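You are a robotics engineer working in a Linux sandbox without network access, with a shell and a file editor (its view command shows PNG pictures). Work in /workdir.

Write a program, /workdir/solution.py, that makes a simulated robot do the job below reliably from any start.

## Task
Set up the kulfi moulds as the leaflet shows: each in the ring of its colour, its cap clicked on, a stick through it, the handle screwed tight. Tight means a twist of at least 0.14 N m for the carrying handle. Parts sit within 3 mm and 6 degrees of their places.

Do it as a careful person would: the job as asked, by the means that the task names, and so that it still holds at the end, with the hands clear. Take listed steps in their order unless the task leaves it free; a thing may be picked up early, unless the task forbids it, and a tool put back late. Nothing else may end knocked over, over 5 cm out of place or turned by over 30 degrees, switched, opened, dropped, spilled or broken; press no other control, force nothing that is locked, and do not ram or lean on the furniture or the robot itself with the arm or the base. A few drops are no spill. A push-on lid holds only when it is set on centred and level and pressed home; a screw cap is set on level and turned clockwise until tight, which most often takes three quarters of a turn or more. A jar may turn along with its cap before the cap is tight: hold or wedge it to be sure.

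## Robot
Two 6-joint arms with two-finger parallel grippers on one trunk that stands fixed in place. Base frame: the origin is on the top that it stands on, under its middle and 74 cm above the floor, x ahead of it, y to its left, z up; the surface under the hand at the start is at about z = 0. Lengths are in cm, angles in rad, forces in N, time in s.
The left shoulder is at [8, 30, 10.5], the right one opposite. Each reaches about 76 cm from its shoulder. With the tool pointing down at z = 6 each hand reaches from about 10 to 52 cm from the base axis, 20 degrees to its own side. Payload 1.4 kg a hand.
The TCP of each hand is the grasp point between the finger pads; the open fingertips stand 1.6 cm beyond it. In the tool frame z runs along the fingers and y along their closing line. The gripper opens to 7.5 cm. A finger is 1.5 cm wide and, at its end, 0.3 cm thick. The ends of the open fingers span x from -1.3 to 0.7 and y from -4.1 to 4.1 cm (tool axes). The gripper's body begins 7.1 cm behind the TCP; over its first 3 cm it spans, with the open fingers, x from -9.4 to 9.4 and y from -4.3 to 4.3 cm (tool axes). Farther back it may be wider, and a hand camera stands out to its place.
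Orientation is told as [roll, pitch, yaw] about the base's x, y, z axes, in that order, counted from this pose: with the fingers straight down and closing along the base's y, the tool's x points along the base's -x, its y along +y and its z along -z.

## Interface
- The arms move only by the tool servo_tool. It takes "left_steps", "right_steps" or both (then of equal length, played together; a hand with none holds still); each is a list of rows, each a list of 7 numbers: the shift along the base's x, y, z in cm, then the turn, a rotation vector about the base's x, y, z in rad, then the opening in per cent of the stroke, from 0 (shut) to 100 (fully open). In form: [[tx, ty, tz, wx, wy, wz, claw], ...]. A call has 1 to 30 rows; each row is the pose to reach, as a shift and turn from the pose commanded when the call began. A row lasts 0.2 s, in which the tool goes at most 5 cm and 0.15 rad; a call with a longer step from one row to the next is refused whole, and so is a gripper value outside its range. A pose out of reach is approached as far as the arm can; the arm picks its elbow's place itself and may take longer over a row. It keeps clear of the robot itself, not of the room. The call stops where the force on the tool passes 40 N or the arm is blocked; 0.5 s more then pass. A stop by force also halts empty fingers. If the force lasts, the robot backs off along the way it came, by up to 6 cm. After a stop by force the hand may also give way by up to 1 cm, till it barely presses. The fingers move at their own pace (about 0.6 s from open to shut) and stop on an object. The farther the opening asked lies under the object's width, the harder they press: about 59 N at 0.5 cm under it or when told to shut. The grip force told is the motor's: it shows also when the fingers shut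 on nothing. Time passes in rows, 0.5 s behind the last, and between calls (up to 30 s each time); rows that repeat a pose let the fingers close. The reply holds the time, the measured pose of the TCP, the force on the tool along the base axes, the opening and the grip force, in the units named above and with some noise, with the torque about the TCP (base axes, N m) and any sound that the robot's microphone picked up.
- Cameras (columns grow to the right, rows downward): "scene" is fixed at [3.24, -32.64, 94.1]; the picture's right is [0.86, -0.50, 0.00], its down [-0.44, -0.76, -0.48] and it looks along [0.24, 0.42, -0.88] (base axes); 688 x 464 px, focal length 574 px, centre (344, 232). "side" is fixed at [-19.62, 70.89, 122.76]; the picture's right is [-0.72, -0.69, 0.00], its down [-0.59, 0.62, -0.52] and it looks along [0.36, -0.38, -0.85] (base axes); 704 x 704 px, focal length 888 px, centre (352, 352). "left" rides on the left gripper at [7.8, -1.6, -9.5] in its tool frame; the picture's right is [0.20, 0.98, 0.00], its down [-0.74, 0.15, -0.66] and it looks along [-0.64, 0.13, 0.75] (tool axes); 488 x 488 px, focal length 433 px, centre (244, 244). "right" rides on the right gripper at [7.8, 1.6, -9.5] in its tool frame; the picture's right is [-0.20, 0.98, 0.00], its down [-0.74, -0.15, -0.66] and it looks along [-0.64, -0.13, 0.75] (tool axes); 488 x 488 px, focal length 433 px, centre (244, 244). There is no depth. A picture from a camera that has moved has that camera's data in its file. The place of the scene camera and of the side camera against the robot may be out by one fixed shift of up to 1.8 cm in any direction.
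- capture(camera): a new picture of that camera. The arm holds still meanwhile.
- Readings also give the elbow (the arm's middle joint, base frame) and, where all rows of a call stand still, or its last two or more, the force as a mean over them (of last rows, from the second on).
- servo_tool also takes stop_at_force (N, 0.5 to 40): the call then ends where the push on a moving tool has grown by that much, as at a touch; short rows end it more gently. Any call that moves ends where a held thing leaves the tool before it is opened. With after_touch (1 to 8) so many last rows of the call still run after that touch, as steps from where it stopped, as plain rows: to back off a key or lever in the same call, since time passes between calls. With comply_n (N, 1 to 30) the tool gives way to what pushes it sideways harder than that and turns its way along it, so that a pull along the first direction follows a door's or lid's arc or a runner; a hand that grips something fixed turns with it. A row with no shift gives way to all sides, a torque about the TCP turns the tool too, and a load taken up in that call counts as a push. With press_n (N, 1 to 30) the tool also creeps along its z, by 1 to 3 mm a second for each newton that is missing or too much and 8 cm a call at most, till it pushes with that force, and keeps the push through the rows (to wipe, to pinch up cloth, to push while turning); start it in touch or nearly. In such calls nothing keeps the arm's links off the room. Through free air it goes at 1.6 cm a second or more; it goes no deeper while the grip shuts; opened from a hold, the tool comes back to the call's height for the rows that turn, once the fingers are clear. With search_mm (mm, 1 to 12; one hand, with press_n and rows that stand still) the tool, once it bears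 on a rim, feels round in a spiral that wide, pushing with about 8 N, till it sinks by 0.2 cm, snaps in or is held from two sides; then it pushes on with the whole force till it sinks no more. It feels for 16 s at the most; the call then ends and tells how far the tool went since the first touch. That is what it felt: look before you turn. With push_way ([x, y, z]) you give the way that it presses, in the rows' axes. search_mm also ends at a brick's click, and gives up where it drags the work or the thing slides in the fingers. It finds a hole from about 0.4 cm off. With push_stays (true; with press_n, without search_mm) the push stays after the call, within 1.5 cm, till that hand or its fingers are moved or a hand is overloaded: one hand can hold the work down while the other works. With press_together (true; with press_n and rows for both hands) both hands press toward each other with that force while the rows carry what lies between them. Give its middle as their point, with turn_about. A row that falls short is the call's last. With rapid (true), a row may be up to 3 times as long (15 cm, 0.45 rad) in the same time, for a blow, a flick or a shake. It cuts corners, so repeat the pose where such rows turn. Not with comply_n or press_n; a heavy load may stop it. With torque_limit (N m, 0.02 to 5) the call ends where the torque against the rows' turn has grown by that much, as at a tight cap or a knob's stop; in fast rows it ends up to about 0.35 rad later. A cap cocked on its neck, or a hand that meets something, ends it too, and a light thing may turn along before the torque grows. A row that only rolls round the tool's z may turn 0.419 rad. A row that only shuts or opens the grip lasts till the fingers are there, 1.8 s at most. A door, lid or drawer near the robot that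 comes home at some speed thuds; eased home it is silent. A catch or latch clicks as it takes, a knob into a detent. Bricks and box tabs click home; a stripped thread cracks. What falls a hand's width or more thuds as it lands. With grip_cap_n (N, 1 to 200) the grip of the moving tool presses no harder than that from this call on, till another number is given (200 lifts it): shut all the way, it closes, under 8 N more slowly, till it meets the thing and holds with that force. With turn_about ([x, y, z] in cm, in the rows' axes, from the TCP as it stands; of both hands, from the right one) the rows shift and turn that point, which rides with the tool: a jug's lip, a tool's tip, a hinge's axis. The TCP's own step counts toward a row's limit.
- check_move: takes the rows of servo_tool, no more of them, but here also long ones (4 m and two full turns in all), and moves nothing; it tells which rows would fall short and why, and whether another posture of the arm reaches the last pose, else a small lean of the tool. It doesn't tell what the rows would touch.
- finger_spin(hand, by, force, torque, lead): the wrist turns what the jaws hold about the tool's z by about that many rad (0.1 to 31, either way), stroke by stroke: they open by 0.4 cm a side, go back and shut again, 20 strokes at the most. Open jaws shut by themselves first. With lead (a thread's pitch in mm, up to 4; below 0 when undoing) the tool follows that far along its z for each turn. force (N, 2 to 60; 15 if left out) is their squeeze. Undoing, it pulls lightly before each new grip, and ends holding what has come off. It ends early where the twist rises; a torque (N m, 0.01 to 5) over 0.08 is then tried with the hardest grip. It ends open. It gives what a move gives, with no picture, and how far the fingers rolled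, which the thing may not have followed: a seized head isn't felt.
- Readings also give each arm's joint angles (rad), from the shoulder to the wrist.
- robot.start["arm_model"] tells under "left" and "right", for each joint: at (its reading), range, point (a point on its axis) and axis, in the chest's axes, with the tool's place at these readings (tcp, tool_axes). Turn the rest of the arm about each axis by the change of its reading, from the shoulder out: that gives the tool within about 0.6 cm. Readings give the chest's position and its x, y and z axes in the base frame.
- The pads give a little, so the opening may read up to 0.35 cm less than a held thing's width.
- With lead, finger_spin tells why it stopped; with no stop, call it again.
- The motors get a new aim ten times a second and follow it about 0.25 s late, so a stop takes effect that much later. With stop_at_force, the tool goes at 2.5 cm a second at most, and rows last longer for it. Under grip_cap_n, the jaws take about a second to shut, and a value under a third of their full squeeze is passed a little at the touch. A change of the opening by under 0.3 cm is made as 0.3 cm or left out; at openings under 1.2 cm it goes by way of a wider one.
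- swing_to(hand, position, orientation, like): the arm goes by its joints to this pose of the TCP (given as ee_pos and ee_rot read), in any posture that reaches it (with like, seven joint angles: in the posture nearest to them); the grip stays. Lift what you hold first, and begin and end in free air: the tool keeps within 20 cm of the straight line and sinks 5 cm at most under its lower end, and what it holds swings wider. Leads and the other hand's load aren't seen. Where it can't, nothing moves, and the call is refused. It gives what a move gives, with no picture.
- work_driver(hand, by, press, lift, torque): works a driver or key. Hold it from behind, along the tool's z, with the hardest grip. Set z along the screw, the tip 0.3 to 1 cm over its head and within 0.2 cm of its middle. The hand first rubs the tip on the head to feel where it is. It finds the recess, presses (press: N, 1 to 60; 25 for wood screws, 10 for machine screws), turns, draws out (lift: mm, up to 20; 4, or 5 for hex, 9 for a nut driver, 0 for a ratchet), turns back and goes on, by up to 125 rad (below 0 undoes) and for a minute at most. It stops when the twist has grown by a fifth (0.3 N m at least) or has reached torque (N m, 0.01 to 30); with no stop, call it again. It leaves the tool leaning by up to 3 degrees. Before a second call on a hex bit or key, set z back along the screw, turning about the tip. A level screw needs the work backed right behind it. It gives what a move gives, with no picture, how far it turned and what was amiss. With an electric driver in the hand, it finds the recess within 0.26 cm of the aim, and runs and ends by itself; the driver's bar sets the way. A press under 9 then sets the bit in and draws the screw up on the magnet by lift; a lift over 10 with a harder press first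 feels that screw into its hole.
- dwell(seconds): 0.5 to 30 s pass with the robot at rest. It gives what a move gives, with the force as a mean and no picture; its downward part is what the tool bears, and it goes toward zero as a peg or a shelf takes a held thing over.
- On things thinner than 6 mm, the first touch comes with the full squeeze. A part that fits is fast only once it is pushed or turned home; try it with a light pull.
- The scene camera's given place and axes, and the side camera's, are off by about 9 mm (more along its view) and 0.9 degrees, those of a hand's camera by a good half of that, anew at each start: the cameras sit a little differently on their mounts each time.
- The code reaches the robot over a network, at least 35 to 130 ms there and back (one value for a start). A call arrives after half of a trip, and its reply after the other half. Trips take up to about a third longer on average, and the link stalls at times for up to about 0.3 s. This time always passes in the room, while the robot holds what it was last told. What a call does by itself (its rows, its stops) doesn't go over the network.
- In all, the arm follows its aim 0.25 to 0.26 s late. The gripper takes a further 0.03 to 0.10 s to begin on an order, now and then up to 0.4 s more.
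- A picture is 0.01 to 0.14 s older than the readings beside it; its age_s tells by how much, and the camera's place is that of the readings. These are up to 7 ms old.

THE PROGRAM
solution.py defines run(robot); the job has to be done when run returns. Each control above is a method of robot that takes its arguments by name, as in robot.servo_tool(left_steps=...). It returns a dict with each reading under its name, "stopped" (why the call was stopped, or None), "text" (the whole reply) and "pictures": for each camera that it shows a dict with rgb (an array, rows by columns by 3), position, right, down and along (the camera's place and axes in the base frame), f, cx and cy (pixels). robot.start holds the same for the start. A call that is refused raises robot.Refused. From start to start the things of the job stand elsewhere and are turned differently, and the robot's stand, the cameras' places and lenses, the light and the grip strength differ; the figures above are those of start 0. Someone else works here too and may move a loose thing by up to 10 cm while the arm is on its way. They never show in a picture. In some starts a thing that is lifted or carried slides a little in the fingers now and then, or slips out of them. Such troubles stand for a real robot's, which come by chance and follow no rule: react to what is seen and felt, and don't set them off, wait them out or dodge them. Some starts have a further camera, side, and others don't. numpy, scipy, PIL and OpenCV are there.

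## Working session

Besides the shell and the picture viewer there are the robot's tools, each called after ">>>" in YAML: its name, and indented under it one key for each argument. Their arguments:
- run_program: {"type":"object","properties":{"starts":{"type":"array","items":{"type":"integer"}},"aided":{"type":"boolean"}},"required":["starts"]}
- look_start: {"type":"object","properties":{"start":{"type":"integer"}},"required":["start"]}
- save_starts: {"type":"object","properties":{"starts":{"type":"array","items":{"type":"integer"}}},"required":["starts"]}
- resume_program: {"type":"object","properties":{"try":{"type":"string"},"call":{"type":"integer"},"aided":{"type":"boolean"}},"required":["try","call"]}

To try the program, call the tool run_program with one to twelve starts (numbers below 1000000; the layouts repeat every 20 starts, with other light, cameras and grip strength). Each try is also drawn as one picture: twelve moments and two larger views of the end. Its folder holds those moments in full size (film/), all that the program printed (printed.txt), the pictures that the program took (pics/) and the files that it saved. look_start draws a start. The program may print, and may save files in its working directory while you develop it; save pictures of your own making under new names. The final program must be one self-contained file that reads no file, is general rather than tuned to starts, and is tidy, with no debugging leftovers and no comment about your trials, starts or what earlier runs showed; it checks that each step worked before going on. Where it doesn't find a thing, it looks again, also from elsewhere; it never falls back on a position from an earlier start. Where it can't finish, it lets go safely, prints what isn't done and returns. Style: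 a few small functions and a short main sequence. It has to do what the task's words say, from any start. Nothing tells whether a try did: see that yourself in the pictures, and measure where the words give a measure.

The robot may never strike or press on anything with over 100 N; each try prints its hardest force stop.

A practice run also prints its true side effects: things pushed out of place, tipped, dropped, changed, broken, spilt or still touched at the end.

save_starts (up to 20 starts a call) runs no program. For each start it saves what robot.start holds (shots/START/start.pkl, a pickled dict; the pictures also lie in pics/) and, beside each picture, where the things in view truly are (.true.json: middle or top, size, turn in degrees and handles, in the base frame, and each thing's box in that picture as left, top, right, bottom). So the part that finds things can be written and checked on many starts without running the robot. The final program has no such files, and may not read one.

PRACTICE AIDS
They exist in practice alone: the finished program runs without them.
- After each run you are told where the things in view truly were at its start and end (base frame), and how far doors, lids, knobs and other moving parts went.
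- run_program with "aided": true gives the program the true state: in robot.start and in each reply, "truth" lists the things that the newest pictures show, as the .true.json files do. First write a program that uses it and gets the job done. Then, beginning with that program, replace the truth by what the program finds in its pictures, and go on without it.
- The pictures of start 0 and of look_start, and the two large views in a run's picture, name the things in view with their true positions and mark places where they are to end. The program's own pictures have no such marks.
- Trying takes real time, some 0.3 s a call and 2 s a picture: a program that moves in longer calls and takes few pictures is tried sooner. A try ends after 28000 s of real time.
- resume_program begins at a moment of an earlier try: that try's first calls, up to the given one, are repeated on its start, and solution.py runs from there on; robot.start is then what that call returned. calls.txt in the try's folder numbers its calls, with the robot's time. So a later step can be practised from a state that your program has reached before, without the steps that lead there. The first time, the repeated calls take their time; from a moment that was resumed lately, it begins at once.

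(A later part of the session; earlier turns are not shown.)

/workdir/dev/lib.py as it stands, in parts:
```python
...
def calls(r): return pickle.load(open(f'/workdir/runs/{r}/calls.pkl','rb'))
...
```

View /workdir/v/ends.png

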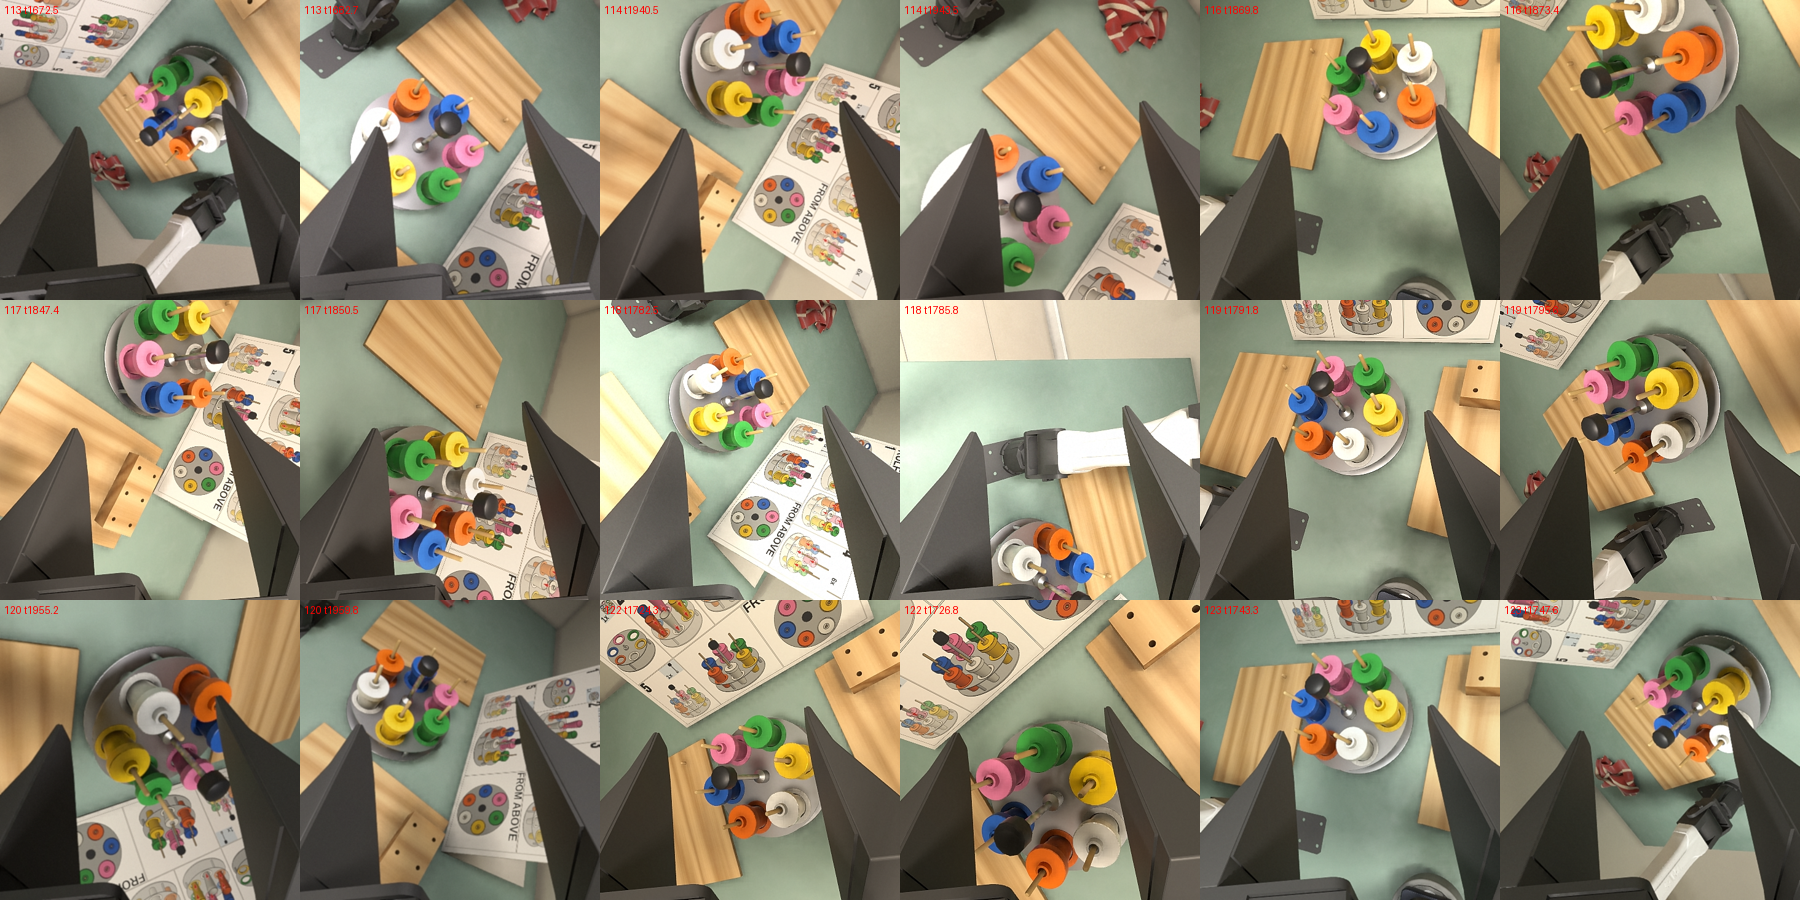

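View /workdir/v/f115.png

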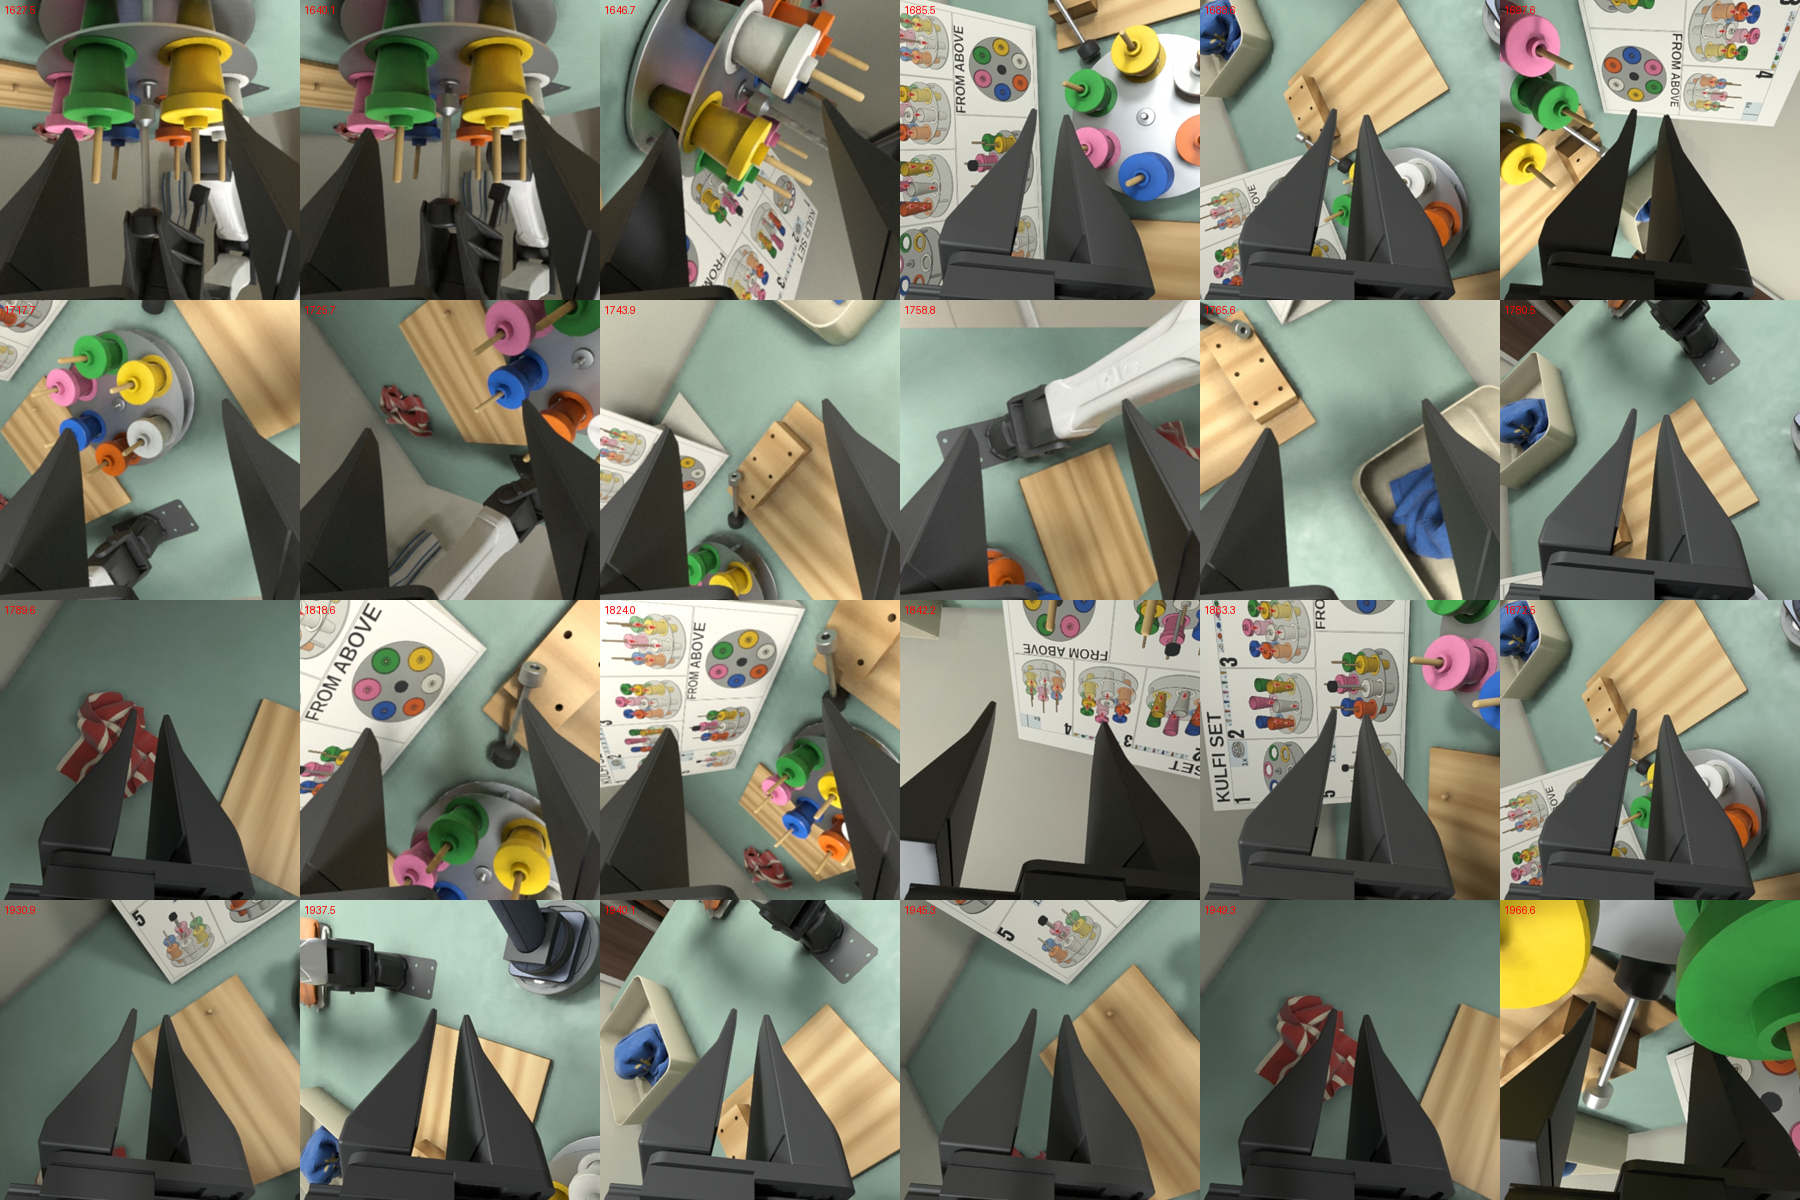

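```bash
cd /workdir; cat dev/t_turn.py; python3 - <<'EOF'
for s,a,b in ((117,1560,1822),(119,1479,1772)):
    T=[float(l.split()[1]) for l in open(f'/workdir/runs/039_start{s}/calls.txt') if l[0].isdigit()]
    D=[round(y-x,1) for x,y in zip(T,T[1:]) if a<y<b]
    print(s,len(D),D)
EOF
cmp solution.py /tmp/sol039.py && echo "solution.py is the tried file"
```

```text
import sys,re,numpy as np
for r in sys.argv[1:]:
    C=[l.split() for l in open(f'runs/{r}/calls.txt')];t=np.array([float(c[1]) for c in C]);d=np.diff(t,prepend=0)
    try:
        ev=[l for l in open(f'runs/{r}/events.txt') if re.search(r' turn \d',l)];end=float([l for l in open(f'runs/{r}/events.txt') if ' wrench' in l][-1].split()[2][1:]);true=ev[-1].split()[4]
    except FileNotFoundError: end=float([l for l in open(f'runs/{r}/printed.txt') if 'twist' in l][-1].split()[0]);true='?'
    k=abs(t-end).argmin();a=max(i for i in range(k) if C[i][3]=='capture');s=d[a+1:k+1]
    backs=[s[i+3] for i in range(len(s)-3) if s[i]>1.9 and .65<s[i+1]<.95 and .75<s[i+2]<1.35 and s[i+3]>1.5]
    print(r,true,len(backs),'strokes, sum',round(sum((b-.8)/.2*5 for b in backs)),np.round(backs,1))
117 112 [8.5, 3.4, 4.3, 0.8, 1.1, 6.2, 1.1, 1.2, 1.1, 0.9, 1.0, 1.0, 1.3, 1.0, 1.0, 1.1, 1.0, 1.2, 6.3, 0.8, 1.0, 6.4, 1.0, 1.4, 8.7, 0.8, 1.0, 6.5, 1.0, 1.0, 1.1, 1.0, 1.2, 6.3, 1.0, 1.0, 6.3, 1.2, 1.0, 1.1, 1.0, 1.0, 1.2, 6.3, 1.0, 1.1, 6.2, 1.2, 1.0, 1.3, 8.6, 0.8, 1.0, 6.4, 1.2, 1.0, 1.1, 1.1, 1.0, 1.5, 6.2, 0.9, 1.0, 6.4, 1.1, 1.3, 6.6, 1.0, 1.0, 6.2, 1.1, 1.0, 1.1, 1.0, 1.2, 7.8, 0.9, 1.0, 6.4, 1.2, 1.0, 1.1, 1.0, 1.0, 1.5, 9.1, 0.9, 1.1, 6.2, 1.1, 1.2, 8.8, 0.8, 1.1, 5.6, 1.3, 1.3, 1.0, 1.0, 1.1, 1.0, 1.2, 5.1, 0.9, 1.4, 3.5, 1.0, 1.2, 1.5, 2.4, 0.8, 1.0]
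119 140 [5.7, 0.0, 8.6, 3.3, 5.2, 0.7, 1.0, 6.2, 1.4, 2.1, 0.8, 0.9, 1.6, 1.1, 1.3, 0.9, 1.0, 1.2, 1.1, 0.7, 1.0, 0.9, 1.2, 1.0, 1.1, 10.6, 0.7, 0.8, 6.4, 1.1, 1.0, 1.1, 7.0, 0.8, 0.9, 6.4, 1.0, 0.9, 1.2, 6.9, 0.8, 0.9, 6.4, 1.1, 1.0, 1.0, 6.9, 0.8, 0.9, 6.2, 1.2, 1.1, 1.0, 0.9, 1.4, 1.3, 0.8, 1.0, 1.4, 1.1, 1.2, 1.0, 1.1, 9.8, 0.7, 1.0, 6.4, 1.1, 1.2, 0.9, 1.0, 1.2, 1.0, 0.7, 1.0, 1.0, 1.1, 1.2, 8.5, 0.8, 1.1, 6.4, 0.9, 1.2, 9.0, 0.7, 1.0, 6.3, 1.2, 8.6, 0.7, 1.0, 6.1, 1.2, 1.0, 1.2, 1.8, 0.7, 1.0, 1.5, 1.2, 0.9, 1.0, 1.4, 8.9, 0.8, 0.9, 6.3, 0.9, 1.2, 7.5, 0.7, 1.0, 6.3, 1.2, 1.0, 1.1, 1.7, 0.7, 1.0, 1.3, 1.2, 1.1, 1.0, 0.9, 1.2, 1.1, 0.7, 1.0, 0.9, 1.4, 1.2, 1.1, 1.0, 0.9, 1.4, 1.5, 2.9, 0.8, 1.0]
solution.py is the tried file
```

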